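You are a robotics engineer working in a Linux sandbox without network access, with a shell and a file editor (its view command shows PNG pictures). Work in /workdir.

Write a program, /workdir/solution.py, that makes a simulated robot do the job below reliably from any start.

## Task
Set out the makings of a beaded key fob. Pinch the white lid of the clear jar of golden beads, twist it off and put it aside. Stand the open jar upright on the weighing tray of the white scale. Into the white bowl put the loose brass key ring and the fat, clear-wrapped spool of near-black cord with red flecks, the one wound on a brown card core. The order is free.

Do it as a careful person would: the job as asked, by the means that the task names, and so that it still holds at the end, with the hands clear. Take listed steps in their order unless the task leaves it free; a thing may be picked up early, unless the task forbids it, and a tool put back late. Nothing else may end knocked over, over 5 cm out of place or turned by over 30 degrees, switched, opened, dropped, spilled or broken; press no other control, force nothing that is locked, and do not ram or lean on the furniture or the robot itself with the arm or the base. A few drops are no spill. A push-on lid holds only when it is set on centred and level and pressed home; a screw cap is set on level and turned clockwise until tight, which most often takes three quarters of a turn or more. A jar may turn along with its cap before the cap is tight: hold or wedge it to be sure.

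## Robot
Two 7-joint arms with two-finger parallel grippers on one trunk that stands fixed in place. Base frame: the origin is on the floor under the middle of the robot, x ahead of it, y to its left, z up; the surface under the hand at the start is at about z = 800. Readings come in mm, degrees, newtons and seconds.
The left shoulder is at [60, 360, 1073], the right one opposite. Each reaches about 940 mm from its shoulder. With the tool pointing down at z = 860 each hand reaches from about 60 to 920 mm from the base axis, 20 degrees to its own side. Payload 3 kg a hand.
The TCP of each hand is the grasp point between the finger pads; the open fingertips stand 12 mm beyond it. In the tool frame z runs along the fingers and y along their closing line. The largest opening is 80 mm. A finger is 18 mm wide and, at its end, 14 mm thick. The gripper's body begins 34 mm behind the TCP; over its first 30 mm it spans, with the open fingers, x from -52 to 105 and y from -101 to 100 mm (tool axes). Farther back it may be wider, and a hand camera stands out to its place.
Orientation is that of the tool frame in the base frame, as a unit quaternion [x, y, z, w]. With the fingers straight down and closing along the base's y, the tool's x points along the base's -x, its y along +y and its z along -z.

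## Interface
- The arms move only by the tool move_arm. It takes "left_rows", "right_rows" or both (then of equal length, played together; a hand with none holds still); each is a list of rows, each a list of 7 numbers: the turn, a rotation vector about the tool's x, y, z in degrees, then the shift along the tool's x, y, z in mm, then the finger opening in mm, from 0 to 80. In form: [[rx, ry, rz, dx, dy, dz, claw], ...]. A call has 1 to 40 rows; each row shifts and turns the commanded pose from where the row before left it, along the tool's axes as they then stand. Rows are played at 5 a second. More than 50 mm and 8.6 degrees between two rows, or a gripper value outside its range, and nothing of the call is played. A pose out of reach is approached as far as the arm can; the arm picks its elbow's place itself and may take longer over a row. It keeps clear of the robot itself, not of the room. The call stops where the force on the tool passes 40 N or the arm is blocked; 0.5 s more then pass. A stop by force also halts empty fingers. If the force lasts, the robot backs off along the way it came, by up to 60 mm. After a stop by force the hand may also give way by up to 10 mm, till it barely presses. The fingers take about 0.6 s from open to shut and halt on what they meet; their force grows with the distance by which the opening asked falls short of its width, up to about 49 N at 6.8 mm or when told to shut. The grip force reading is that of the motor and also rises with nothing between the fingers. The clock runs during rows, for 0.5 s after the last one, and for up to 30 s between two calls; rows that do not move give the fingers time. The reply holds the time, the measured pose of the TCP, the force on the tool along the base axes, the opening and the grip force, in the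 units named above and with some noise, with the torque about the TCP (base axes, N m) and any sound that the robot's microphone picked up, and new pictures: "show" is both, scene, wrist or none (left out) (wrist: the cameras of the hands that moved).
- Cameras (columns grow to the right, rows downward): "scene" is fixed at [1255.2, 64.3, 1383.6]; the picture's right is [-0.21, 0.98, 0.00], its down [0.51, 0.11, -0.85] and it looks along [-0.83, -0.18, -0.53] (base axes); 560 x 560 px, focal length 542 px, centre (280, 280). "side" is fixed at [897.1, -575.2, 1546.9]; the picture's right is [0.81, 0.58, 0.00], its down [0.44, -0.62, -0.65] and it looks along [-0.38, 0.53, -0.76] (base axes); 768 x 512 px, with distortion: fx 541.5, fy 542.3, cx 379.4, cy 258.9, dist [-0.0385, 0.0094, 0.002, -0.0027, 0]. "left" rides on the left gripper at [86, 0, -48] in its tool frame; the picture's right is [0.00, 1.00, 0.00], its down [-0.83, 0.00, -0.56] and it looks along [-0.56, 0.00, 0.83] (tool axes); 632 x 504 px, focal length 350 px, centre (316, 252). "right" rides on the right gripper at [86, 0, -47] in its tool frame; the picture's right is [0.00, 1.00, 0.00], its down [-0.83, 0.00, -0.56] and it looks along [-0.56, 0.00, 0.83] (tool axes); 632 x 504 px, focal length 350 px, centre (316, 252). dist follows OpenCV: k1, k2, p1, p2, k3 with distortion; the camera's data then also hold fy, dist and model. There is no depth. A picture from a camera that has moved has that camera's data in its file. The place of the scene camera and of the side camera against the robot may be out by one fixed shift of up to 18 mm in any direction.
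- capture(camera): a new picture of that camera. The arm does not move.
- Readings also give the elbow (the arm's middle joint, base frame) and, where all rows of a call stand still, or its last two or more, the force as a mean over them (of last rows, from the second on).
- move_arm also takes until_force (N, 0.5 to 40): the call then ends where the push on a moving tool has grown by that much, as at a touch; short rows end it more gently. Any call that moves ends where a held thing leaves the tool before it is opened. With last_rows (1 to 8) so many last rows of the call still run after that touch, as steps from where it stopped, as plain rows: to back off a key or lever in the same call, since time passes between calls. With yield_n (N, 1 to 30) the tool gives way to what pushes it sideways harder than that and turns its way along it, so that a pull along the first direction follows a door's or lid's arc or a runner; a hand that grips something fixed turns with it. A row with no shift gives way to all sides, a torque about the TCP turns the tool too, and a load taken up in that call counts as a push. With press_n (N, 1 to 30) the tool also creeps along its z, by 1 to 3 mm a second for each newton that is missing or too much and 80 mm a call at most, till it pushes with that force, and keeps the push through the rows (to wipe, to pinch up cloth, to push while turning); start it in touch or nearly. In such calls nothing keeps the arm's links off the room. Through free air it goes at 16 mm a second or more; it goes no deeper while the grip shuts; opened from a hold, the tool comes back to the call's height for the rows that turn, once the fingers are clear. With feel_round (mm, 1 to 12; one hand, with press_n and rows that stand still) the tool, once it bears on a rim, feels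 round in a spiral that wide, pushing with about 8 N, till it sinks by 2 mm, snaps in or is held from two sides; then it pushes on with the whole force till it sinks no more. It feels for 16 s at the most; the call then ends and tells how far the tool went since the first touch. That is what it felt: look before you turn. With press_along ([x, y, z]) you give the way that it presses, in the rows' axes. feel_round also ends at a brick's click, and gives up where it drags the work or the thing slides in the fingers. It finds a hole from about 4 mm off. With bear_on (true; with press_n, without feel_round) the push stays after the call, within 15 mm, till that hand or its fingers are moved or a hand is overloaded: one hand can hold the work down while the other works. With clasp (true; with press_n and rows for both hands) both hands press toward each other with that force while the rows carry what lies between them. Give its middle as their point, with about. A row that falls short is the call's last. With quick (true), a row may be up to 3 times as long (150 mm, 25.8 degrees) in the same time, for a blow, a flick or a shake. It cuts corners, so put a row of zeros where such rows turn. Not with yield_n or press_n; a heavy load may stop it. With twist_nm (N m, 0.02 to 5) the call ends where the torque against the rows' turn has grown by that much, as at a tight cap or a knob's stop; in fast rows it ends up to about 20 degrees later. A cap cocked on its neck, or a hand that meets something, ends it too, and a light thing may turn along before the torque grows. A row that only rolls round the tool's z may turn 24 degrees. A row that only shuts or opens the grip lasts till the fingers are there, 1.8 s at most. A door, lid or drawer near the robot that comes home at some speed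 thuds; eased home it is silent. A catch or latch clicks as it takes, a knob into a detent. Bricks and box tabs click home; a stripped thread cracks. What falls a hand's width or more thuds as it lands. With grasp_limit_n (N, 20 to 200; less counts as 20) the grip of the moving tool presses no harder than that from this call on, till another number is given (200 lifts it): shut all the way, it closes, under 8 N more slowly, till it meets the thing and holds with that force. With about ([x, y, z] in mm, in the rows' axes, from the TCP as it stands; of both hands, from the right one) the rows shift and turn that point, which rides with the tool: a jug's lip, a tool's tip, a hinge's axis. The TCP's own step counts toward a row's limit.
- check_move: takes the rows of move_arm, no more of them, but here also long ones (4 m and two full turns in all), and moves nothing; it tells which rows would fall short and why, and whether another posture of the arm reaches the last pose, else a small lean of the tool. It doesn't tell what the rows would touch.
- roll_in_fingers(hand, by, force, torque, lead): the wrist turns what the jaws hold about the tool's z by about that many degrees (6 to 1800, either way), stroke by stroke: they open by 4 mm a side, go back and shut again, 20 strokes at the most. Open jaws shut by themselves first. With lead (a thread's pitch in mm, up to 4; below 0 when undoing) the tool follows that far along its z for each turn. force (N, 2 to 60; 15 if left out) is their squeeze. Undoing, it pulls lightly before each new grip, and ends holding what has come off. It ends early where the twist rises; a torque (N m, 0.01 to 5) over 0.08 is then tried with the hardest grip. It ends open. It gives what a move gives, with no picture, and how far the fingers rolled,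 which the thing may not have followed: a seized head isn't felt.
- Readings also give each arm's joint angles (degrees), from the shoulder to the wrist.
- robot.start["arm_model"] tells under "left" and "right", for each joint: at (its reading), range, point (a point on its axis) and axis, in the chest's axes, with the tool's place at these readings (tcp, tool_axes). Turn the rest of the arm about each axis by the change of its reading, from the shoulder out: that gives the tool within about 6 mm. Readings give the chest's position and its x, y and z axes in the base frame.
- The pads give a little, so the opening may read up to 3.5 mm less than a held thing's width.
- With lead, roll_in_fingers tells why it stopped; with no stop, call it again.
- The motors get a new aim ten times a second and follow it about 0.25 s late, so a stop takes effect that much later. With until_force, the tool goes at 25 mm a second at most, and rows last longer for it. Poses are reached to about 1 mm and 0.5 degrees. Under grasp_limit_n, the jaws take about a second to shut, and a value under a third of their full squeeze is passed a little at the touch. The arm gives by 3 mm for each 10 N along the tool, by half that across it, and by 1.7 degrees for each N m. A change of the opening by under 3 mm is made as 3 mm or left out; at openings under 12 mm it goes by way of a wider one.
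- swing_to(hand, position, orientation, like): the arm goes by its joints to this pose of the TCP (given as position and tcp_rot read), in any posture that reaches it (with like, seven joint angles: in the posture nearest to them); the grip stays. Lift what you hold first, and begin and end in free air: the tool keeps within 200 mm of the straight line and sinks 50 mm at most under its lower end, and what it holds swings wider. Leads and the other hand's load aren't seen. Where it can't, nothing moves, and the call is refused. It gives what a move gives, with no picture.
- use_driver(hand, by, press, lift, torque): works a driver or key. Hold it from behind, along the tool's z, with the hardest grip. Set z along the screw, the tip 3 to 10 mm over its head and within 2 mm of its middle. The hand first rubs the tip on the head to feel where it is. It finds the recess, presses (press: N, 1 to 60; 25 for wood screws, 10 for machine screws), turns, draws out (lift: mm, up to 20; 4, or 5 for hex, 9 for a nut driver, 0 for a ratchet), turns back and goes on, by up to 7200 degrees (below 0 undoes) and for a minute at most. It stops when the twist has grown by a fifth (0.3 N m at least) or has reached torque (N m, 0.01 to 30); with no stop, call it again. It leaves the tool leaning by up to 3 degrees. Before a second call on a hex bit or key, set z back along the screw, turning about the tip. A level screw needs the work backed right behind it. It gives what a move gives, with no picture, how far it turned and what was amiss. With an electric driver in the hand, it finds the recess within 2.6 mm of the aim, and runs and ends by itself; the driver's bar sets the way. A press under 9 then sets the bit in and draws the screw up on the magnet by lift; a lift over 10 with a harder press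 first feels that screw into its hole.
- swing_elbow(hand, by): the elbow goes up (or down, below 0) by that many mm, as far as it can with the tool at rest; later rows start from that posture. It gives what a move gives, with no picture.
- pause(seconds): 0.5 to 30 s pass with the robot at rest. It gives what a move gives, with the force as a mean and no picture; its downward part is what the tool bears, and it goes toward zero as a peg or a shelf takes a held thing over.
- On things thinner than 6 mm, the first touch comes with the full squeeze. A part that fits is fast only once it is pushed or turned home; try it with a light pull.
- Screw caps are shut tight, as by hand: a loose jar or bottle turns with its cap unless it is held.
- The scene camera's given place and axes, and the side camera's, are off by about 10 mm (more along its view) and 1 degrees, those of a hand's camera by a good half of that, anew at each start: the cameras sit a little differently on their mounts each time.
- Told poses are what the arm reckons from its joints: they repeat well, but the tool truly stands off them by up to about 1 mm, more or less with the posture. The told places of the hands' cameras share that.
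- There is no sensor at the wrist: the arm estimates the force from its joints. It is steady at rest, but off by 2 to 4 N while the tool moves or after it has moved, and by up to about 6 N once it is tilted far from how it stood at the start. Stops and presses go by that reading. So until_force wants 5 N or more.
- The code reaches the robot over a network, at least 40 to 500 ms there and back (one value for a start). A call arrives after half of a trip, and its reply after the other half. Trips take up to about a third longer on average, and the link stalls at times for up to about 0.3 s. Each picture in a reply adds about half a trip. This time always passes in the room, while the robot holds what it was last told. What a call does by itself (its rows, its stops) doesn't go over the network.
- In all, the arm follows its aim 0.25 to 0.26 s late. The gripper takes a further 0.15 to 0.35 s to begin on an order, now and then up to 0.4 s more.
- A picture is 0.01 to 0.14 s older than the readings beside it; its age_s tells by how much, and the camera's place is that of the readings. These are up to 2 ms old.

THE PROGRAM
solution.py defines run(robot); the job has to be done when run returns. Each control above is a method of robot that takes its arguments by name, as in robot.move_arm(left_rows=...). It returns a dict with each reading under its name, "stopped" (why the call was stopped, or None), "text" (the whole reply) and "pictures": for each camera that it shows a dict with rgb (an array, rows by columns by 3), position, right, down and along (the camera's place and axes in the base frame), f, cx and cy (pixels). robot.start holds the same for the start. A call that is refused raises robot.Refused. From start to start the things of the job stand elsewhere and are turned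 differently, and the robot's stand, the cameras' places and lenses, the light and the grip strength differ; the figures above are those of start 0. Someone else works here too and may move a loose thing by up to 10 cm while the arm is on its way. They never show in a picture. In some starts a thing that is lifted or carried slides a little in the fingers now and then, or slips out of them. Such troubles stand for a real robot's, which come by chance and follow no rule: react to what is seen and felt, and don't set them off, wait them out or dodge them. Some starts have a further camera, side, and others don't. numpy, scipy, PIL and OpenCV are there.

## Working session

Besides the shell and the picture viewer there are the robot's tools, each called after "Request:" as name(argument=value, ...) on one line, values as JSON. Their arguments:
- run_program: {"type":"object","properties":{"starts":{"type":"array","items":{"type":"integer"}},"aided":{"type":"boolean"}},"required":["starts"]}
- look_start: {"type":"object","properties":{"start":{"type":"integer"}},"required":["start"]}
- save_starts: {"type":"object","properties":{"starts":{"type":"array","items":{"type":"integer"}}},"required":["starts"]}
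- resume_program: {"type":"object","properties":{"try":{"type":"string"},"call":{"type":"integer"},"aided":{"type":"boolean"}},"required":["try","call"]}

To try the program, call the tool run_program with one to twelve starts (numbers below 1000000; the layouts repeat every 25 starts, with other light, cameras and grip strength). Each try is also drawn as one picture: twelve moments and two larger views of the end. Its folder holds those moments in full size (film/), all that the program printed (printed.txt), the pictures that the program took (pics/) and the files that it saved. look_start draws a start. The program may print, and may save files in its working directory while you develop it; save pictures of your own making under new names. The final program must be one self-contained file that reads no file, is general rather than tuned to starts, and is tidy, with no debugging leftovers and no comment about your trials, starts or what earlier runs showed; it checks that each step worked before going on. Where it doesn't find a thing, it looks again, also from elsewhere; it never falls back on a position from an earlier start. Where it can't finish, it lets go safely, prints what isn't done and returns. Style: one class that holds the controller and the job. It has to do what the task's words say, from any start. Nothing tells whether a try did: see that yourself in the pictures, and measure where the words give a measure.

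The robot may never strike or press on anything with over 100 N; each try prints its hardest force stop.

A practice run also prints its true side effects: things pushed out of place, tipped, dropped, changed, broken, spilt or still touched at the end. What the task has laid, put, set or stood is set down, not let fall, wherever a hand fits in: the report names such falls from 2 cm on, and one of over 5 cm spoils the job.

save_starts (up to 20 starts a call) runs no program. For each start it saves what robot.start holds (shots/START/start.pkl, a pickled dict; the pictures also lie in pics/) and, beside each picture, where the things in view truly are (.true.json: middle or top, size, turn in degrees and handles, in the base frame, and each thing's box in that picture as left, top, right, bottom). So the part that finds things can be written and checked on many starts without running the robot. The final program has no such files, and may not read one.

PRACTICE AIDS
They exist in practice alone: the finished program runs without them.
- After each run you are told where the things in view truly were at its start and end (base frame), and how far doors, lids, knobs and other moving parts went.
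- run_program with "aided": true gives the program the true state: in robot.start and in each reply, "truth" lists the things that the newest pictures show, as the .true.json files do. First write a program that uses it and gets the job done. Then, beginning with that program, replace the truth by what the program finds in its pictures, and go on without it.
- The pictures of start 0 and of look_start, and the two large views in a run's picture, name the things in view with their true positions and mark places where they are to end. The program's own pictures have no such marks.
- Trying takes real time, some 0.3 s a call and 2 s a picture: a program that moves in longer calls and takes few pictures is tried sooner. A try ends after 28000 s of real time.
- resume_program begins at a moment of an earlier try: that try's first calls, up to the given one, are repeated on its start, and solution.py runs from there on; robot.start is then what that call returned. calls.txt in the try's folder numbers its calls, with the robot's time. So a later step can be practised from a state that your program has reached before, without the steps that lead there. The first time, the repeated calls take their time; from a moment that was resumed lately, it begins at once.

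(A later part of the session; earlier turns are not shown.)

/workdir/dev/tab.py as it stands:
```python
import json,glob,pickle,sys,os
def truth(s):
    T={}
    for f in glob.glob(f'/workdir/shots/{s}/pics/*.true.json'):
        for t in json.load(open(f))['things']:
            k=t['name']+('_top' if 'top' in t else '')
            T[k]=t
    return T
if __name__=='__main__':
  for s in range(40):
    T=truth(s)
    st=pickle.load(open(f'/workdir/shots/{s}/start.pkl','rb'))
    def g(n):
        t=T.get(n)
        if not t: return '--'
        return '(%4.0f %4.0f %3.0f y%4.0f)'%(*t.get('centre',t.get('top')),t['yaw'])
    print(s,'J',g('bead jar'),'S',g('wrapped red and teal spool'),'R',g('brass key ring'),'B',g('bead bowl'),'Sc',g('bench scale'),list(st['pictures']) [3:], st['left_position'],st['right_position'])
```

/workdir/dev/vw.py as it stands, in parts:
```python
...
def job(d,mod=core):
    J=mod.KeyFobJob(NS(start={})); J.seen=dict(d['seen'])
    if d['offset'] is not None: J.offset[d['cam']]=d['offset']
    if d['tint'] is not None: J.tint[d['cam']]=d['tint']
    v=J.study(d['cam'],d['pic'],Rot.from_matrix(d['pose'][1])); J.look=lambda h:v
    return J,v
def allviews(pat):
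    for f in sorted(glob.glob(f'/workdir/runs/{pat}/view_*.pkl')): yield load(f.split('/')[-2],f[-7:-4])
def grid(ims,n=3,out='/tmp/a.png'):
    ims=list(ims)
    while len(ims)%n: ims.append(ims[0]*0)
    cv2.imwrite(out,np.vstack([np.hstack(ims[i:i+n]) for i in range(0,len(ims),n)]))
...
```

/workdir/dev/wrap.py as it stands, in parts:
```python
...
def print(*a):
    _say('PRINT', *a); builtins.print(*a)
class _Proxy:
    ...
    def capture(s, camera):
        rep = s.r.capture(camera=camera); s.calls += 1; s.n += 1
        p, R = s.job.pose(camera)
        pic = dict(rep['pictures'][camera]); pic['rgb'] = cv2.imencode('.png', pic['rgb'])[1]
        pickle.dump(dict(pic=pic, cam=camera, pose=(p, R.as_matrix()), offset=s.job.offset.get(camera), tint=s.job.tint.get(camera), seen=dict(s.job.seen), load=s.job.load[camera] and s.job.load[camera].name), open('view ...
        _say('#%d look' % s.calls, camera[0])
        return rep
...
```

```bash
cd /workdir/dev; sed -i "s/load=s.job.load\[camera\] and s.job.load\[camera\].name)/load=s.job.load[camera] and s.job.load[camera].name, truth=rep.get('truth'))/" wrap.py; grep -c truth wrap.py; cut -c1-200 ../runs/015_start62/log.txt | sed -n 1,90p; python3 vw.py 015_start62:32,43,63
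```

```text
1
#1 1.0 l clear_hands.release.fingers 2 [650.7, 126.2, 1104.1] [0, 0, 0] F [-0.1, 0.0, -0.2] o 79.9 0.0 
#2 3.4 l park.travel.move 9 [439.2, 459.8, 1130.2] [0, 0, 0] F [-0.1, -2.0, 1.3] o 79.9 0.0 
#3 4.5 r clear_hands.release.fingers 2 [533.5, -317.7, 1096.3] [0, 0, 0] F [-0.3, 0.6, -0.7] o 79.9 0.1 
#4 6.1 r park.travel.move 5 [440.0, -480.3, 1129.9] [0, 0, 0] F [0.7, 2.0, -0.8] o 79.9 0.0 
#5 8.1 r map_bench.travel.move 6 [519.7, -229.5, 1128.4] [0, 0, 0] F [0.1, -0.1, -0.5] o 79.9 0.1 
#6 look r
      spot ['right', 'closed jar'] -> {'xy': [565.93, -220.15], 'z': 896.0, 'yaw': 0.0} 
      spot ['right', 'spool'] -> {'xy': [701.32, -342.97], 'z': 868.0, 'yaw': -10.0, 'upright': False, 'merit': 1.98} 
      spot ['right', 'bowl'] -> {'xy': [695.92, -22.0], 'z': 846.0, 'yaw': 0.0} 
#7 10.3 r sight.travel.move 5 [566.4, -220.2, 956.5] [0, 0, 40] F [-0.7, 0.3, 1.3] o 79.9 0.1 
#8 look r
      spot ['right', 'closed jar'] -> {'xy': [572.09, -221.04], 'z': 896.0, 'yaw': 0.0} 
#9 13.4 r sight.travel.move 11 [572.3, -220.9, 956.7] [0, 0, -40] F [0.2, 2.0, -0.9] o 79.9 0.1 
#10 look r
      spot ['right', 'closed jar'] -> None 
#11 15.5 r search.travel.move 6 [519.7, -231.3, 1129.9] [0, 0, 0] F [0.1, 1.5, 0.4] o 79.9 0.1 
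#12 look r
      spot ['right', 'closed jar'] -> {'xy': [566.0, -220.21], 'z': 896.0, 'yaw': 0.0} 
#13 17.6 r sight.travel.move 6 [565.5, -218.9, 956.1] [0, 0, -40] F [-1.2, 1.8, 0.1] o 79.9 0.1 
#14 look r
      spot ['right', 'closed jar'] -> {'xy': [556.72, -212.36], 'z': 896.0, 'yaw': 0.0} 
#15 19.7 r sight.travel.move 6 [570.4, -207.9, 955.7] [0, 0, 0] F [-1.3, 1.0, -0.7] o 79.9 0.1 
#16 look r
      spot ['right', 'closed jar'] -> {'xy': [569.58, -205.8], 'z': 896.0, 'yaw': 0.0} 
      calibrate ['right', 'closed jar'] -> None [-6.8 12. ]
      free_place [] -> [597. -65.] 
      spot ['right', 'closed jar'] -> {'xy': [569.59, -205.87], 'z': 896.0, 'yaw': 0.0} 
#17 23.6 r loosen_lid.pinch_lid.lower 15 [568.5, -205.4, 892.6] [0, 0, 0] F [-0.3, 0.8, 2.1] o 79.9 0.0 
#18 25.5 r pinch_lid.grip.fingers 2 [568.5, -205.5, 892.5] [0, 0, 0] F [-0.2, 0.9, 1.7] o 50.0 47.3 
#19 26.8 r loosen_lid.rise.move 3 [568.2, -205.8, 953.0] [0, 0, 0] F [-0.2, 0.9, -1.7] o 50.0 46.3 
#20 29.2 r put_lid_aside.loosen_lid.move 9 [597.3, -107.3, 972.3] [36, -19, 24] F [-0.7, 0.7, -0.5] o 50.0 46.6 
#21 32.8 l put_lid_aside.loosen_lid.move 15 [596.4, -11.3, 965.3] [0, -50, -90] F [-2.2, -0.4, 2.5] o 79.9 0.1 
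#22 34.9 l put_lid_aside.loosen_lid.move 7 [596.4, -64.3, 920.4] [0, -50, -90] F [1.0, 1.2, 1.2] o 79.9 0.2 
#23 36.8 l loosen_lid.grip.fingers 2 [597.2, -64.0, 919.9] [-1, -50, -89] F [2.7, 0.6, 2.1] o 58.5 46.8 
#24 41.5 r achieve.put_lid_aside.loosen_lid 20 [597.7, -109.1, 972.5] [-36, -19, 156] F [0.2, 3.5, -2.4] o 50.0 46.9 
#25 42.9 l loosen_lid.release.fingers 2 [596.2, -64.5, 920.0] [-1, -50, -90] F [-0.7, -0.1, 1.4] o 79.6 0.0 
#26 44.2 l put_lid_aside.loosen_lid.move 3 [596.6, 19.2, 990.2] [0, -50, -90] F [-0.2, -1.7, -0.9] o 79.6 0.1 
#27 47.4 l park.travel.move 13 [439.0, 460.3, 1131.7] [0, 0, 0] F [-0.3, -2.5, 1.2] o 79.6 0.1 
#28 53.4 r put_lid_aside.loosen_lid.move 27 [596.7, -64.8, 922.9] [0, 0, 0] F [-0.1, 1.2, -0.8] o 50.0 46.7 
#29 57.0 r loosen_lid.stand.lower 21 [597.4, -64.5, 893.9] [0, 0, 0] F [-1.1, 0.7, 2.1] o 50.0 46.8 stopped in row 15 (right hand): the force on the tool changed by as much as was asked; the
#30 58.5 r stand.release.fingers 2 [597.3, -64.6, 893.9] [0, 0, 0] F [-0.9, 1.3, 1.5] o 71.7 0.0 
#31 59.6 r stand.rise.move 2 [597.0, -64.8, 954.4] [0, 0, 0] F [-1.1, 1.1, -0.6] o 71.7 0.1 
#32 look r
      spot ['right', 'closed jar'] -> None 
#33 61.5 r search.travel.move 5 [520.6, -18.9, 1129.2] [0, 0, 0] F [-0.4, 0.9, -0.6] o 79.9 0.2 
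#34 look r
      spot ['right', 'closed jar'] -> {'xy': [601.88, -65.75], 'z': 896.0, 'yaw': 0.0} 
#35 63.4 r sight.travel.move 5 [601.3, -64.9, 956.1] [0, 0, 0] F [-0.6, 0.8, 0.8] o 79.9 0.2 
#36 look r
      spot ['right', 'closed jar'] -> {'xy': [599.61, -65.62], 'z': 896.0, 'yaw': 0.0} 
#37 67.3 r pinch_lid.lower.move 14 [599.4, -65.5, 955.6] [0, 0, -110] F [0.2, 0.6, -1.0] o 79.9 0.1 
#38 70.9 r unscrew_lid.pinch_lid.lower 15 [599.7, -66.0, 892.4] [0, 0, -110] F [0.4, 1.6, 1.8] o 79.9 0.0 
#39 72.9 r pinch_lid.grip.fingers 2 [599.7, -66.1, 892.3] [0, 0, -110] F [0.2, 1.5, 2.1] o 49.6 46.8 
#40 81.1 r achieve.put_lid_aside.unscrew_lid 38 [600.7, -63.5, 893.7] [0, 0, 142] F [-4.7, 3.2, 24.3] o 49.3 46.0 
#41 82.1 r put_lid_aside.unscrew_lid.move 2 [597.9, -68.1, 923.7] [0, 0, 142] F [0.5, 2.3, -1.9] o 49.3 46.4 
#42 83.0 r put_lid_aside.unscrew_lid.move 1 [600.0, -65.7, 937.8] [0, 0, 142] F [-0.8, 2.0, -0.9] o 49.3 46.6 
#43 look r
      spot ['right', 'open jar'] -> None 
PRINT Trouble: the lid has not come off.
#44 84.2 l clear_hands.release.fingers 2 [439.2, 460.4, 1131.4] [0, 0, 0] F [-0.9, -0.9, 0.9] o 79.6 0.0 
#45 85.1 r clear_hands.rise.move 1 [600.5, -65.3, 951.7] [0, 0, 142] F [-0.4, 2.3, -0.9] o 49.3 46.5 
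#46 88.2 r achieve.clear_hands.lower 27 [599.7, -65.6, 902.2] [0, 0, 142] F [0.7, 1.6, 1.4] o 49.3 46.3 stopped in row 12 (right hand): the force on the tool changed by as much as was asked; the
#47 89.7 r achieve.clear_hands.lower 17 [599.8, -66.2, 902.3] [0, 0, 142] F [0.7, 1.3, 0.6] o 49.3 46.4 stopped in row 4 (right hand): the force on the tool changed by as much as was asked; the 
#48 90.9 r clear_hands.release.fingers 2 [599.7, -66.1, 902.2] [0, 0, 142] F [0.7, 1.6, -0.3] o 69.4 0.0 
#49 91.9 r clear_hands.rise.move 2 [600.2, -66.6, 959.5] [0, 0, 142] F [0.5, 0.7, -1.8] o 69.4 0.1 
#50 96.1 r park.travel.move 18 [439.4, -480.6, 1130.1] [0, 0, 0] F [0.9, 2.2, -0.6] o 79.9 0.0 
#51 98.7 r map_bench.travel.move 6 [519.6, -230.5, 1130.5] [0, 0, 0] F [0.7, 1.6, 0.5] o 79.9 0.0 
#52 look r
#53 100.7 r search.travel.move 5 [519.8, -18.9, 1130.1] [0, 0, 0] F [-1.3, -0.6, -1.0] o 79.9 0.1 
#54 look r
      spot ['right', 'closed jar'] -> {'xy': [604.37, -67.58], 'z': 896.0, 'yaw': 0.0} 
      spot ['right', 'spool'] -> {'xy': [709.23, -339.22], 'z': 868.0, 'yaw': 10.0, 'upright': False, 'merit': 1.96} 
      spot ['right', 'bowl'] -> {'xy': [700.04, -2.29], 'z': 846.0, 'yaw': 0.0} 
      calibrate ['right', 'closed jar'] -> None [-6.8 12. ]
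#55 103.6 r sight.travel.move 5 [605.5, -67.1, 956.2] [0, 0, 0] F [-0.5, 1.3, -0.2] o 79.9 0.1 
#56 look r
      spot ['right', 'closed jar'] -> {'xy': [603.47, -67.23], 'z': 896.0, 'yaw': 0.0} 
#57 107.6 r pinch_lid.lower.move 14 [602.8, -67.0, 957.1] [0, 0, -110] F [-0.3, 1.3, -0.6] o 79.9 0.1 
#58 111.2 r unscrew_lid.pinch_lid.lower 15 [603.6, -67.1, 892.3] [0, 0, -110] F [-0.9, 1.8, 1.8] o 79.9 0.1 
#59 113.3 r pinch_lid.grip.fingers 2 [603.6, -67.0, 892.6] [0, 0, -110] F [-0.7, 2.0, 0.5] o 50.0 46.6 
#60 121.5 r achieve.put_lid_aside.unscrew_lid 38 [606.0, -65.4, 892.2] [0, 0, 142] F [-1.8, 3.3, 27.1] o 50.0 47.2 
#61 122.6 r put_lid_aside.unscrew_lid.move 2 [601.0, -68.7, 922.4] [0, 0, 142] F [1.0, 1.0, -2.3] o 50.0 47.5 
#62 123.4 r put_lid_aside.unscrew_lid.move 1 [603.4, -67.4, 937.7] [0, 0, 142] F [1.2, 0.9, -1.8] o 50.0 46.6 
#63 look r
      spot ['right', 'open jar'] -> None 
PRINT Trouble: the lid has not come off.
#64 124.7 l clear_hands.release.fingers 2 [439.3, 460.5, 1131.1] [0, 0, 0] F [-0.7, -0.3, 1.2] o 79.6 0.0 
#65 125.5 r clear_hands.rise.move 1 [603.4, -67.5, 951.9] [0, 0, 142] F [0.3, 1.9, -1.6] o 50.0 47.0 
#66 130.5 r achieve.clear_hands.lower 27 [604.9, -66.7, 892.3] [0, 0, 142] F [-1.0, 1.0, 1.7] o 50.0 47.3 stopped in row 22 (right hand): the force on the tool changed by as much as was asked; the
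#67 132.0 r clear_hands.release.fingers 2 [604.9, -66.7, 892.3] [0, 0, 142] F [-1.1, 1.0, 1.3] o 70.0 0.0 
```

View /tmp/a.png

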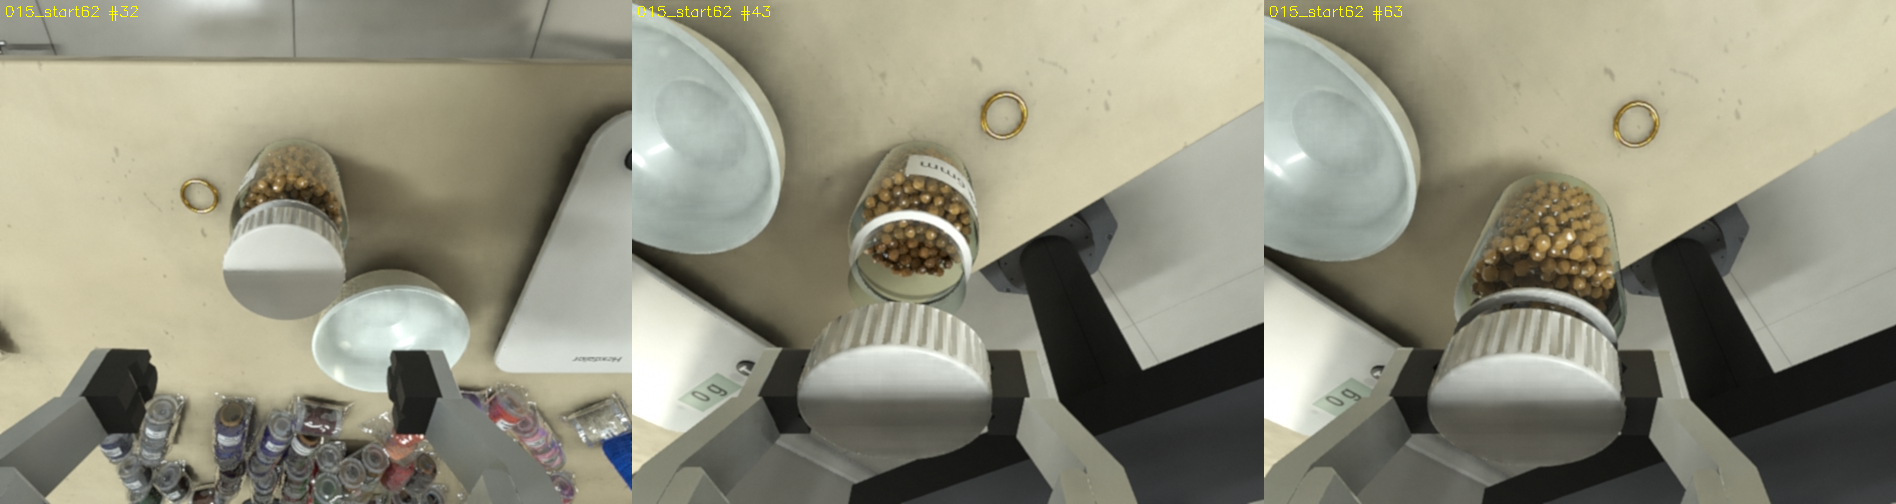

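```bash
cd /workdir/dev; ls ../shots | tr '\n' ' '; echo; cat data.py; cat > c1.py <<'E'
from vw import *
for run in sorted(glob.glob('/workdir/runs/015_*')+glob.glob('/workdir/runs/009_*')):
    run=run.split('/')[-1]
    for cam in ('right','left'):
        out=[]
        for d in allviews(run):
            if d['cam']!=cam: continue
            im=d['pic']['rgb'].astype(np.float32); log=np.log(cv2.GaussianBlur(im,(0,0),0.7)+4)
            b=log[...,2]-log[...,:2].mean(2); r=log[...,0]-log[...,1]
            J,v=job(d)
            out.append((J.tint[cam],np.median(b[470:500,5:40]),np.median(r[470:500,5:40]),np.median(b[470:500,-40:-5]),np.median(r[470:500,-40:-5]),np.median(log[470:500,5:40]),np.percentile(v.maps[:350,:,0],[0.3,99])))
            if len(out)>=1: break
        if out: print(run,cam,*[np.round(x,3) for x in out[0]])
E
python3 c1.py
```

```text
0 1 10 11 12 13 14 15 16 17 18 19 2 20 21 22 23 24 25 26 27 28 29 3 30 31 32 33 34 35 36 37 38 39 4 5 6 7 8 9 
import pickle,glob,json,os,numpy as np
from tab import truth
SP='wrapped red and teal spool'
def starts():
    for s in range(200):
        f=f'/workdir/shots/{s}/start.pkl'
        if not os.path.exists(f): continue
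        st=pickle.load(open(f,'rb'))
        T={}
        for q in (s%25, s%25+25, s):
            T.update(truth(q))
        for c in ('left','right'):
            yield dict(pic=st['pictures'][c],cam=c,truth=T,name=f's{s}{c[0]}',tag='start',run=f's{s}')
def snaps(pat='*',tag='*'):
    for f in sorted(glob.glob(f'/workdir/runs/{pat}/snap_*_{tag}.pkl')):
        d=pickle.load(open(f,'rb'))
        if d['cam'] not in('left','right'): continue
        d['run']=f.split('/')[-2]; d['tag']=f[:-4].split('_')[-1]
        d['name']=d['run'].replace('_start','/')+':'+os.path.basename(f)[5:8]+d['cam'][0]+d['tag']
        yield d
def project(pic,P):
    d=np.asarray(P,float)-pic['position']
    w=d@pic['along']
    return np.stack([pic['cx']+pic['f']*(d@pic['right'])/w,pic['cy']+pic['f']*(d@pic['down'])/w],-1)
009_start45 right [-0.121  0.071] 0.064 -0.004 0.038 0.004 4.836 [-0.363  0.221]
009_start45 left [-0.208  0.079] -0.037 0.011 -0.047 0.012 5.091 [-0.381  0.223]
009_start49 right [-0.362  0.15 ] -0.175 0.076 -0.181 0.076 4.693 [-0.375  0.217]
009_start49 left [-0.289  0.087] -0.07 0.006 -0.101 0.012 5.286 [-0.36   0.204]
009_start56 right [-0.192  0.065] -0.056 0.012 -0.259 0.092 4.636 [-0.355  0.212]
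009_start56 left [-0.225  0.091] -0.064 0.024 -0.074 0.027 4.922 [-0.198  0.249]
015_start57 right [-0.205  0.064] -0.014 -0.015 -0.022 -0.014 4.708 [-0.337  0.202]
015_start57 left [-0.141  0.015] 0.084 -0.081 0.059 -0.072 4.748 [-0.316  0.196]
015_start58 right [-0.221  0.061] -0.046 -0.009 -0.065 -0.006 4.527 [-0.407  0.197]
015_start58 left [-0.221  0.078] -0.043 0.006 -0.042 0.007 4.757 [-0.098  0.19 ]
015_start59 right [-0.22  0.09] -0.039 0.023 -0.026 0.011 4.359 [-0.222  0.207]
015_start59 left [-0.222  0.098] -0.018 0.02 -0.027 0.019 4.362 [-0.377  0.199]
015_start60 right [-0.134  0.035] 0.05 -0.042 0.036 -0.034 4.641 [-0.247  0.187]
015_start60 left [-0.138  0.038] 0.02 -0.026 0.038 -0.034 4.886 [-0.15   0.188]
015_start61 right [-0.215  0.094] -0.113 0.056 -0.076 0.033 4.772 [-0.298  0.198]
015_start61 left [-0.188  0.063] -0.032 -0.003 -0.038 -0.005 4.673 [-0.27   0.206]
015_start62 right [-0.19   0.032] -0.075 -0.002 -0.58 0.188 4.439 [-0.342  0.193]
015_start62 left [-0.16  0.02] 0.002 -0.049 -0.021 -0.045 4.6 [-0.363  0.195]
015_start63 right [-0.275  0.08 ] -0.089 0.007 -0.084 0.004 4.704 [-0.395  0.225]
015_start63 left [-0.235  0.046] -0.075 -0.017 -0.045 -0.032 4.556 [-0.223  0.214]
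015_start64 right [-0.247  0.091] -0.103 0.037 -0.686 0.186 4.796 [-0.378  0.207]
015_start64 left [-0.249  0.083] -0.063 0.024 -0.068 0.014 4.699 [-0.401  0.203]
015_start65 right [-0.156  0.032] -0.061 -0.003 -0.001 -0.041 4.966 [-0.29  0.18]
015_start65 left [-0.127  0.022] 0.117 -0.082 0.077 -0.063 5.08 [-0.263  0.19 ]
015_start66 right [-0.31   0.136] -0.154 0.072 -0.169 0.075 4.474 [-0.328  0.211]
015_start66 left [-0.444  0.093] -0.288 0.021 -0.294 0.036 4.458 [-0.397  0.21 ]
015_start67 right [-0.227  0.047] 0.028 -0.047 -0.046 -0.017 4.381 [-0.343  0.254]
015_start67 left [-0.183  0.037] 0.045 -0.05 -0.0 -0.04 4.957 [-0.174  0.309]
015_start68 right [-0.258  0.12 ] -0.118 0.064 -0.086 0.051 4.428 [-0.313  0.221]
015_start68 left [-0.197  0.059] -0.022 -0.013 -0.027 -0.013 4.896 [-0.372  0.196]
```

```bash
cd /workdir/dev; for s in 60 61 65 63 58; do echo == $s; grep -B1 -A0 "> None $" ../runs/015_start$s/log.txt | grep -v '^--' | awk '/look/{n=$1} /spot/{printf "%s %s%s%s; ", n, $3,$4,""}' | cut -c1-900; echo; done
```

```text
== 60
 'spool']->;  'bowl']->; #10 'closedjar']; #14 'closedjar']; #16 'closedjar']; #18 'closedjar']; #20 'closedjar']; #22 'closedjar']; #24 'closedjar']; #28 'closedjar']; #30 'closedjar']; #32 'closedjar']; #34 'closedjar']; #36 'closedjar']; #38 'closedjar']; #40 'closedjar']; #40 'spool']->; #40 'bowl']->; #49 'closedjar']; #53 'closedjar']; #55 'closedjar']; #57 'closedjar']; #59 'closedjar']; #62 'closedjar']; #64 'closedjar']; #69 'closedjar']; #71 'closedjar']; #73 'closedjar']; #75 'closedjar']; #77 'closedjar']; #79 'closedjar']; #81 'closedjar']; #81 'spool']->; #81 'bowl']->; #90 'closedjar']; #94 'closedjar']; #96 'closedjar']; #98 'closedjar']; #100 'closedjar']; #102 'closedjar']; #104 'closedjar']; #109 'closedjar']; #111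 'closedjar']; #113 'closedjar']; #115 'closedjar']; #117 'closedjar']; #119 'closedjar']; #121 'closedjar']; #121 'spool']->; #121 'bowl']->; #130 'closedja

== 61
#10 'closedjar']; #14 'closedjar']; #16 'closedjar']; #18 'closedjar']; #20 'closedjar']; #22 'closedjar']; #24 'closedjar']; #26 'closedjar']; #26 'spool']->; #26 'bowl']->; #37 'closedjar']; #41 'closedjar']; #43 'closedjar']; #45 'closedjar']; #47 'closedjar']; #49 'closedjar']; #51 'closedjar']; #53 'closedjar']; #53 'spool']->; #53 'bowl']->; #64 'closedjar']; #68 'closedjar']; #70 'closedjar']; #72 'closedjar']; #74 'closedjar']; #76 'closedjar']; #78 'closedjar']; #80 'closedjar']; #80 'spool']->; #80 'bowl']->; #91 'closedjar']; #95 'closedjar']; #97 'closedjar']; #99 'closedjar']; #101 'closedjar']; #103 'closedjar']; #105 'closedjar']; #107 'closedjar']; #107 'spool']->; #107 'bowl']->; #118 'closedjar']; #122 'closedjar']; #124 'closedjar']; #126 'closedjar']; #128 'closedjar']; #130 'closedjar']; #132 'closedjar']; #135 'closedjar']; #135 'spool']->; #135 'bowl']->; #146 'clo

== 65
 'scale']->;  'openjar']; #67 'ring']->; #71 'ring']->; #73 'ring']->; #75 'ring']->; #77 'ring']->; #79 'ring']->; #81 'ring']->; #83 'ring']->; #121 'spool']->; #123 'spool']->; #125 'spool']->; #127 'spool']->; #129 'spool']->; #131 'spool']->; #139 'spool']->; #141 'spool']->; #143 'spool']->; #145 'spool']->; #147 'spool']->; #149 'spool']->; #156 'spool']->; #158 'spool']->; #160 'spool']->; #163 'spool']->; #165 'spool']->; #167 'spool']->; #175 'spool']->; #177 'spool']->; #179 'spool']->; #181 'spool']->; #183 'spool']->; #185 'spool']->; #192 'spool']->; #194 'spool']->; #196 'spool']->; #198 'spool']->; #200 'spool']->; #202 'spool']->; 

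== 63
 'scale']->;  'openjar']; #106 'spool']->; #108 'spool']->; #110 'spool']->; #112 'spool']->; #114 'spool']->; #116 'spool']->; 

== 58
 'spool']->;  'bowl']->;  'scale']->;  'openjar']; #106 'bowl']->; #123 'bowl']->; #140 'spool']->; #142 'spool']->; #146 'spool']->; #148 'spool']->; #152 'spool']->; #154 'spool']->; #158 'spool']->; #160 'spool']->; #162 'spool']->; #166 'spool']->; #168 'spool']->; #170 'spool']->; #174 'spool']->; #176 'spool']->; #178 'spool']->; #180 'spool']->; #184 'spool']->; #193 'spool']->; #197 'spool']->; #203 'spool']->; #209 'spool']->; #213 'spool']->; #215 'spool']->; #217 'spool']->; #219 'spool']->; #221 'spool']->; #223 'spool']->; #225 'spool']->; #232 'spool']->; #236 'spool']->; #242 'spool']->; #248 'spool']->; #252 'spool']->; #254 'spool']->; #256 'spool']->; #258 'spool']->; #260 'spool']->; #262 'spool']->; #264 'spool']->; #275 'spool']->; #277 'spool']->; #281 'spool']->; #287 'spool']->; #289 'spool']->; #293 'spool']->; #295 'spool']->; #299 'spool']->; #301 'spool']->; #
```

```bash
cd /workdir/dev; grep -n "bowl" ../runs/015_start60/log.txt | cut -c1-140 | sed -n 1,14p; python3 vw.py 015_start60:6,10,14 015_start61:10,14,26 015_start65:67 015_start63:106 015_start58:106
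```

```text
9:      spot ['right', 'bowl'] -> None 
69:      spot ['right', 'bowl'] -> None 
131:      spot ['right', 'bowl'] -> None 
192:      spot ['right', 'bowl'] -> None 
252:      spot ['right', 'bowl'] -> None 
312:      spot ['right', 'bowl'] -> None 
511:      spot ['right', 'bowl'] -> None 
514:      spot ['right', 'bowl'] -> {'xy': [622.1, 106.41], 'z': 846.0, 'yaw': 0.0} 
517:      spot ['right', 'bowl'] -> None 
520:      spot ['right', 'bowl'] -> {'xy': [622.05, 106.42], 'z': 846.0, 'yaw': 0.0} 
523:      spot ['right', 'bowl'] -> {'xy': [623.03, 120.38], 'z': 846.0, 'yaw': 0.0} 
524:      bowl_contents [] -> (0.0, 0.003472222222222222) 
549:#359 495.5 r put_ring_in_bowl.lower.move 17 [752.5, 9.1, 862.2] [1, -1, 0] F [-3.0, -0.3, -1.1] o 48.0 0.0 
550:#360 500.3 r achieve.put_ring_in_bowl.lower 22 [752.3, 9.1, 812.6] [0, -1, 0] F [-2.3, -0.6, -0.9] o 48.0 0.2 stopped in row 20 (right h
```

View /tmp/a.png

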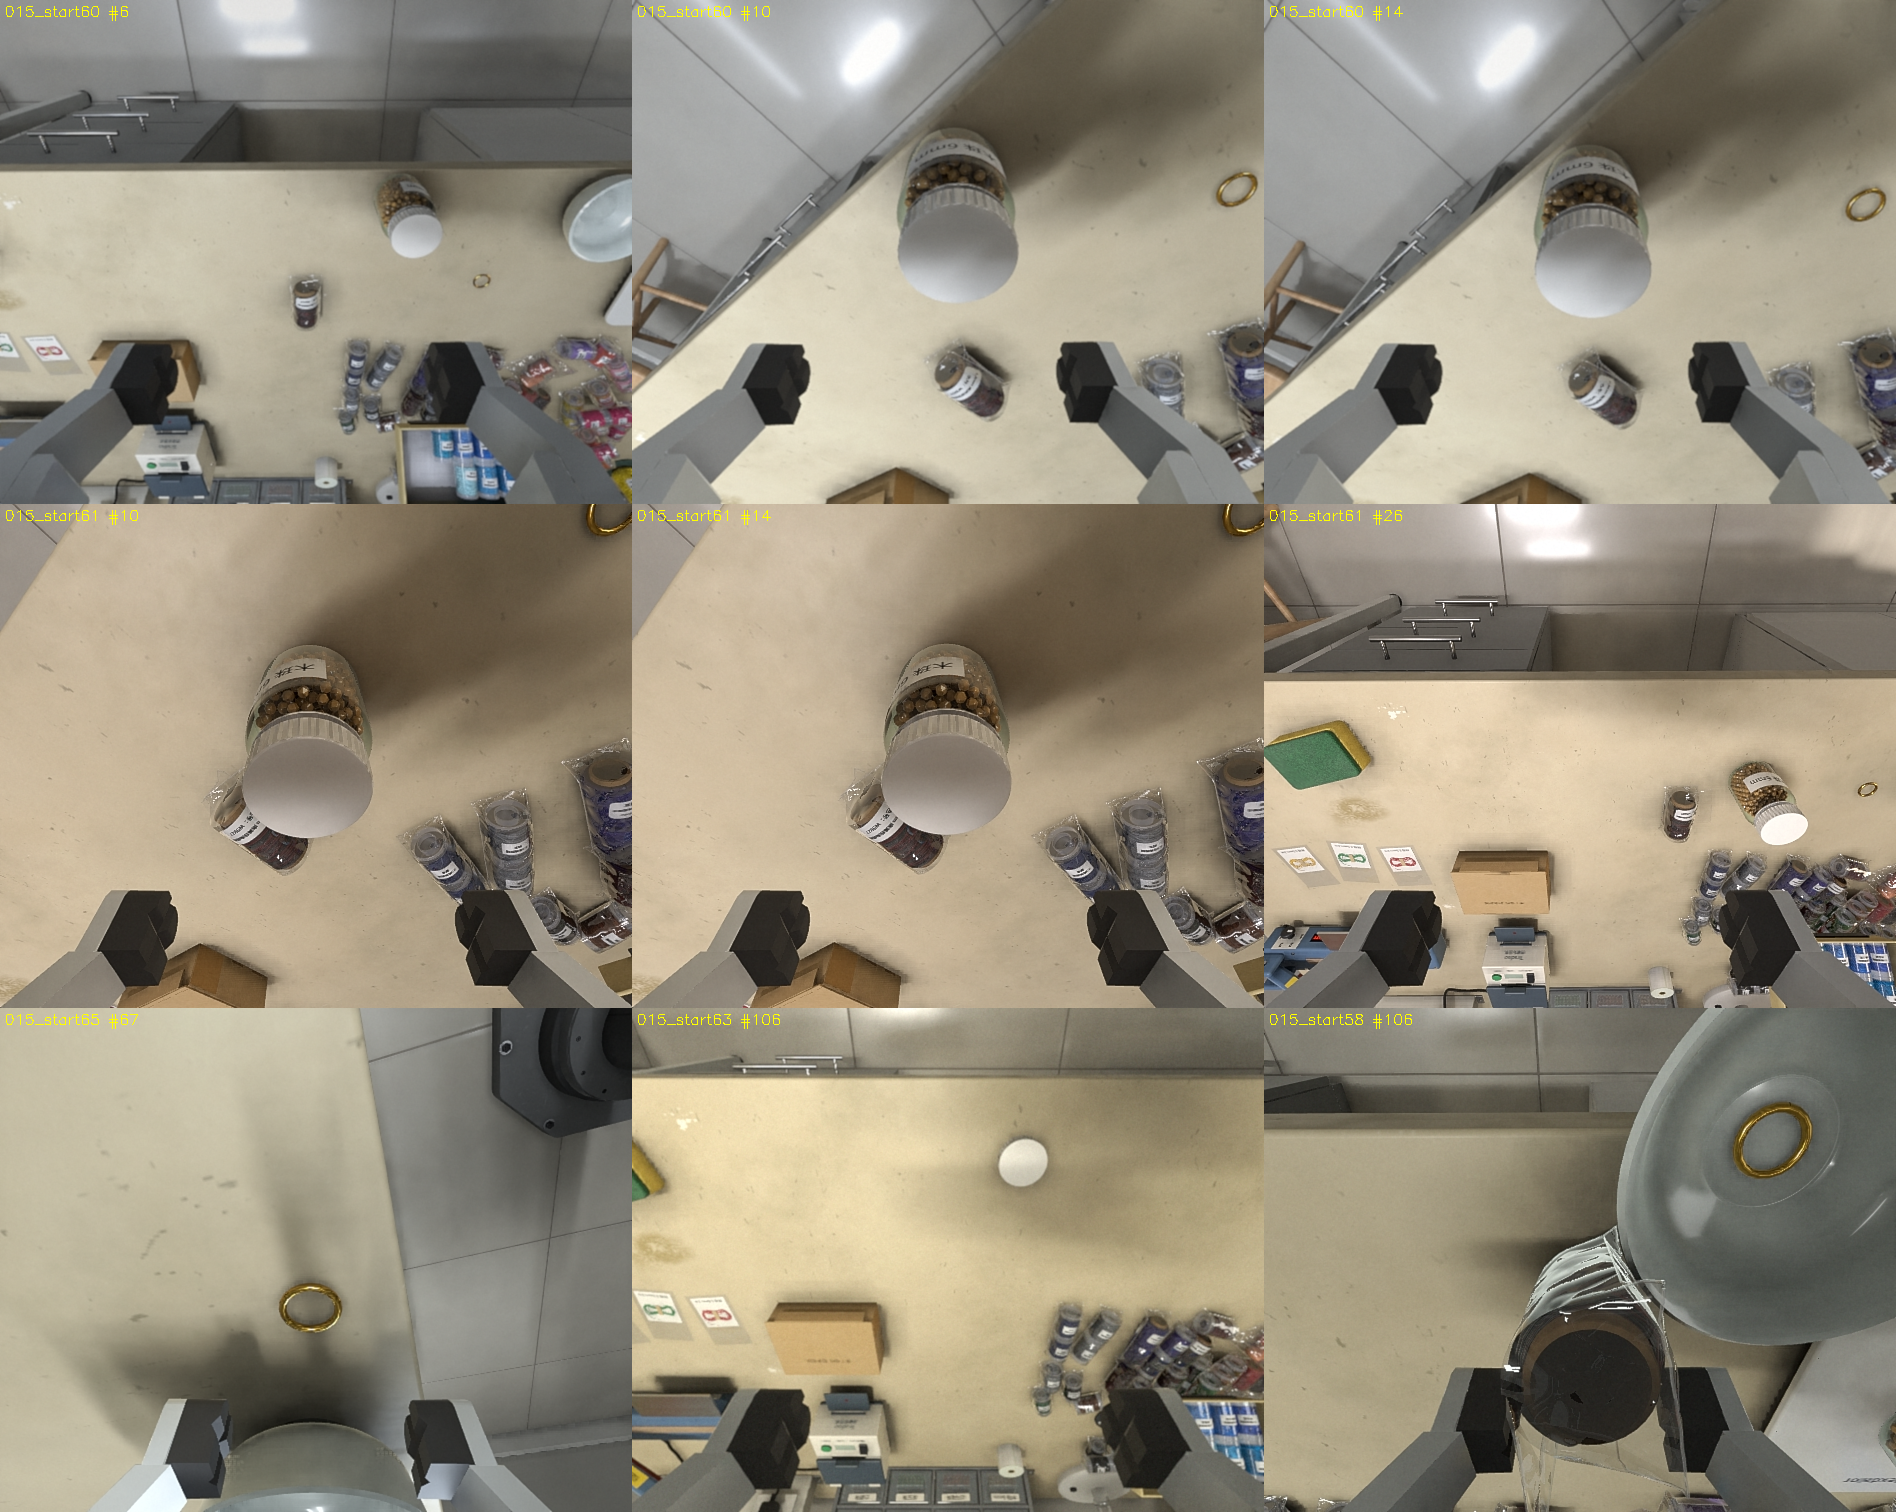

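```bash
cd /workdir/dev; cat > c2.py <<'E'
from vw import *
ims=[]
for d in allviews('*'):
    if d['load']=='spool':
        im=d['pic']['rgb'][...,::-1].copy()[100:,140:500]; cv2.putText(im,d['name']+' z%d'%d['pose'][0][2],(4,16),0,0.5,(0,255,255),1); ims.append(im)
print(len(ims)); grid(ims[:24],6)
E
python3 c2.py; for s in 57 58 68; do echo == $s; grep -n -A14 "put_spool_in_bowl.grip" ../runs/015_start$s/log.txt | cut -c1-190 | head -24; done
```

```text
21
== 57
136:#98 226.8 r put_spool_in_bowl.grip.fingers 2 [712.1, -282.1, 820.4] [0, 0, -5] F [-2.6, 0.7, 1.0] o 36.8 47.3 
137-#99 228.5 r lay_in_bowl.rise.move 3 [711.6, -281.4, 875.9] [0, 0, -5] F [-0.4, 1.6, -1.3] o 0.0 33.4 stopped in row 3 (right hand): the held thing left the tool; the commanded pose is no
138-PRINT Trouble: the spool slipped out of the fingers.
139-#100 229.9 l clear_hands.release.fingers 2 [439.9, 459.3, 1130.9] [0, 0, 0] F [-0.9, 1.7, -0.3] o 79.8 0.0 
140-#101 231.6 r clear_hands.release.fingers 2 [711.7, -281.6, 875.9] [0, 0, -5] F [-0.4, 1.7, -1.3] o 19.9 0.1 
141-#102 232.9 r clear_hands.rise.move 2 [711.7, -281.9, 959.8] [0, 0, -5] F [-0.6, 1.9, -0.6] o 19.9 0.0 
142-#103 236.4 r park.travel.move 9 [440.7, -479.8, 1129.8] [0, 0, 0] F [-2.3, 0.2, -2.5] o 80.1 0.1 
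143-#104 241.0 r sight.travel.move 15 [684.3, 63.0, 907.3] [0, 0, 0] F [0.3, 3.0, -1.4] o 80.1 0.1 
144-#105 242.1 r sight.travel.move 1 [687.7, 61.1, 905.9] [0, 0, 0] F [-2.2, 3.0, -1.5] o 80.1 0.1 
145-#106 look r
146-      spot ['right', 'bowl'] -> {'xy': [687.59, 61.27], 'z': 846.0, 'yaw': 0.0} 
147-      bowl_contents [] -> (0.09539473684210527, 0.001388888888888889) 
148-#107 245.4 r search.travel.move 9 [650.7, -230.9, 1130.0] [0, 0, 0] F [0.8, 2.2, -1.3] o 80.1 0.1 
149-#108 look r
150-      spot ['right', 'spool'] -> {'xy': [695.14, -300.21], 'z': 868.0, 'yaw': -20.0, 'upright': False, 'merit': 1.89} 
--
156:#113 257.7 r put_spool_in_bowl.grip.fingers 2 [699.3, -303.9, 819.2] [0, 0, -25] F [-1.8, 2.6, -2.0] o 35.7 46.7 
157-#114 259.2 r lay_in_bowl.rise.move 3 [699.4, -304.3, 877.3] [0, 0, -25] F [-2.4, 2.0, -3.0] o 35.3 46.6 
158-#115 263.1 r sight.travel.move 15 [688.2, 60.8, 876.1] [0, 0, 0] F [-2.0, -0.4, -2.7] o 35.3 47.2 
159-#116 look r
160-      spot ['right', 'bowl'] -> None 
161-#117 267.2 r search.travel.move 13 [520.8, -19.9, 1129.7] [0, 0, 0] F [-0.2, 2.7, -3.7] o 35.3 47.2 
162-#118 look r
163-      spot ['right', 'bowl'] -> {'xy': [675.59, 131.67], 'z': 846.0, 'yaw': 103.8} 
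== 58
121:#87 187.7 r put_spool_in_bowl.grip.fingers 2 [711.9, -282.5, 821.1] [1, 0, -5] F [1.4, 1.5, 1.9] o 0.0 35.8 
122-PRINT Trouble: the fingers closed to 0 mm, which is not the spool.
123-#88 188.9 l clear_hands.release.fingers 2 [440.2, 459.5, 1130.9] [0, 0, 0] F [-0.2, 1.0, -0.3] o 79.9 0.0 
124-#89 190.5 r clear_hands.release.fingers 2 [711.8, -282.7, 820.9] [1, 0, -5] F [1.1, 0.5, 2.9] o 20.0 0.1 
125-#90 192.1 r clear_hands.rise.move 4 [712.0, -281.0, 958.5] [0, 0, -5] F [0.6, 0.7, -2.6] o 20.0 0.0 
126-#91 194.7 r park.travel.move 9 [440.1, -479.8, 1129.8] [0, 0, 0] F [1.0, 0.8, -2.5] o 80.0 0.0 
127-#92 198.5 r sight.travel.move 14 [571.3, 48.4, 902.6] [0, 0, 0] F [1.0, 0.6, -1.0] o 80.0 0.0 
128-#93 199.5 r sight.travel.move 1 [574.1, 48.6, 905.5] [0, 0, 0] F [0.2, 0.7, -1.0] o 80.0 0.1 
129-#94 look r
130-      spot ['right', 'bowl'] -> {'xy': [573.87, 48.74], 'z': 846.0, 'yaw': 0.0} 
131-      bowl_contents [] -> (0.12390350877192982, 0.004166666666666667) 
132-#95 202.7 r search.travel.move 9 [649.5, -231.6, 1129.6] [0, 0, 0] F [0.1, 1.8, -1.2] o 80.0 0.0 
133-#96 look r
134-      spot ['right', 'spool'] -> {'xy': [741.32, -200.97], 'z': 868.0, 'yaw': -10.0, 'upright': False, 'merit': 1.9} 
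135-#97 205.2 r sight.travel.move 5 [741.5, -201.5, 928.9] [0, 0, -10] F [0.7, 2.1, -0.8] o 80.0 0.1 
--
141:#102 216.0 r put_spool_in_bowl.grip.fingers 2 [746.6, -204.1, 825.0] [0, 0, -5] F [0.3, 0.1, 0.2] o 35.8 46.1 
142-#103 217.4 r lay_in_bowl.rise.move 3 [746.6, -204.3, 881.9] [0, 0, -5] F [0.9, 1.0, -0.4] o 35.9 45.1 
143-#104 220.9 r sight.travel.move 13 [572.1, 48.3, 885.6] [0, 0, 0] F [0.4, 0.4, -1.0] o 35.5 46.3 
144-#105 221.9 r sight.travel.move 1 [574.9, 47.8, 882.2] [0, 0, 0] F [-0.3, 0.6, -1.5] o 35.5 46.1 
145-#106 look r
146-      spot ['right', 'bowl'] -> None 
147-#107 225.5 r search.travel.move 11 [520.8, -20.2, 1130.1] [0, 0, 0] F [0.5, 0.5, -0.9] o 35.5 46.4 
148-#108 look r
== 68
124:#89 168.1 r put_spool_in_bowl.grip.fingers 2 [760.8, -335.5, 819.5] [0, 0, 5] F [-0.8, -0.2, 2.0] o 36.0 49.0 
125-#90 169.2 r lay_in_bowl.rise.move 3 [760.8, -335.6, 876.8] [0, 0, 5] F [-0.5, -0.9, 0.5] o 36.0 49.1 
126-#91 170.9 r sight.travel.move 14 [716.9, -204.7, 877.8] [0, 0, 3] F [-0.3, -0.2, 0.9] o 0.0 37.7 stopped in row 6 (right hand): the held thing left the tool; the commanded pose is now th
127-PRINT Trouble: the spool slipped out of the fingers.
128-#92 172.7 l clear_hands.release.fingers 2 [440.1, 460.4, 1130.5] [0, 0, 0] F [-1.4, -0.8, 0.1] o 80.1 0.0 
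129-#93 174.0 r clear_hands.release.fingers 2 [716.7, -204.4, 877.8] [0, 0, 3] F [-0.7, -0.1, 0.9] o 20.1 0.0 
130-#94 175.0 r clear_hands.rise.move 2 [716.9, -205.6, 960.1] [0, 0, 3] F [0.1, -0.3, -0.3] o 20.1 0.0 
131-#95 177.9 r park.travel.move 10 [438.6, -478.1, 1130.3] [0, 0, 0] F [-0.1, -0.1, 1.0] o 80.1 0.1 
132-#96 181.3 r sight.travel.move 14 [648.9, -5.2, 906.0] [0, 0, 0] F [-0.1, -0.3, 1.6] o 80.1 0.0 
133-#97 look r
134-      spot ['right', 'bowl'] -> {'xy': [651.01, -5.69], 'z': 846.0, 'yaw': 0.0} 
135-      bowl_contents [] -> (0.11074561403508772, 0.0006944444444444445) 
136-#98 184.4 r search.travel.move 8 [650.5, -229.5, 1128.6] [0, 0, 0] F [0.1, -0.2, 1.8] o 80.1 0.2 
137-#99 look r
138-      spot ['right', 'spool'] -> {'xy': [755.8, -274.59], 'z': 868.0, 'yaw': 60.0, 'upright': False, 'merit': 2.09} 
--
144:#104 195.3 r put_spool_in_bowl.grip.fingers 2 [754.6, -266.8, 819.9] [0, 0, 55] F [-1.1, -0.5, 1.3] o 35.7 49.2 
145-#105 196.6 r lay_in_bowl.rise.move 3 [754.5, -266.9, 877.1] [0, 0, 55] F [-1.4, -0.6, 0.2] o 35.7 49.3 
146-#106 199.6 r sight.travel.move 12 [651.0, -5.6, 877.9] [0, 0, 0] F [-0.8, -0.6, 1.1] o 35.5 48.9 
147-#107 look r
148-      spot ['right', 'bowl'] -> {'xy': [651.03, -5.61], 'z': 846.0, 'yaw': 0.0} 
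149-#108 201.6 r put_spool_in_bowl.lay_in_bowl.lower 24 [651.3, -5.1, 854.7] [0, 0, 0] F [-0.5, 0.0, 0.9] o 35.5 49.4 stopped in row 7 (right hand): the force on the tool changed by as much 
150-#109 202.7 r put_spool_in_bowl.lay_in_bowl.lower 20 [651.7, -5.4, 854.6] [0, 0, -1] F [-0.4, 0.2, 1.5] o 35.5 49.1 stopped in row 3 (right hand): the force on the tool changed by as much
151-#110 203.9 r lay_in_bowl.release.fingers 2 [651.2, -5.5, 854.5] [0, 0, -1] F [-0.4, -0.6, 1.2] o 44.5 0.0 
```

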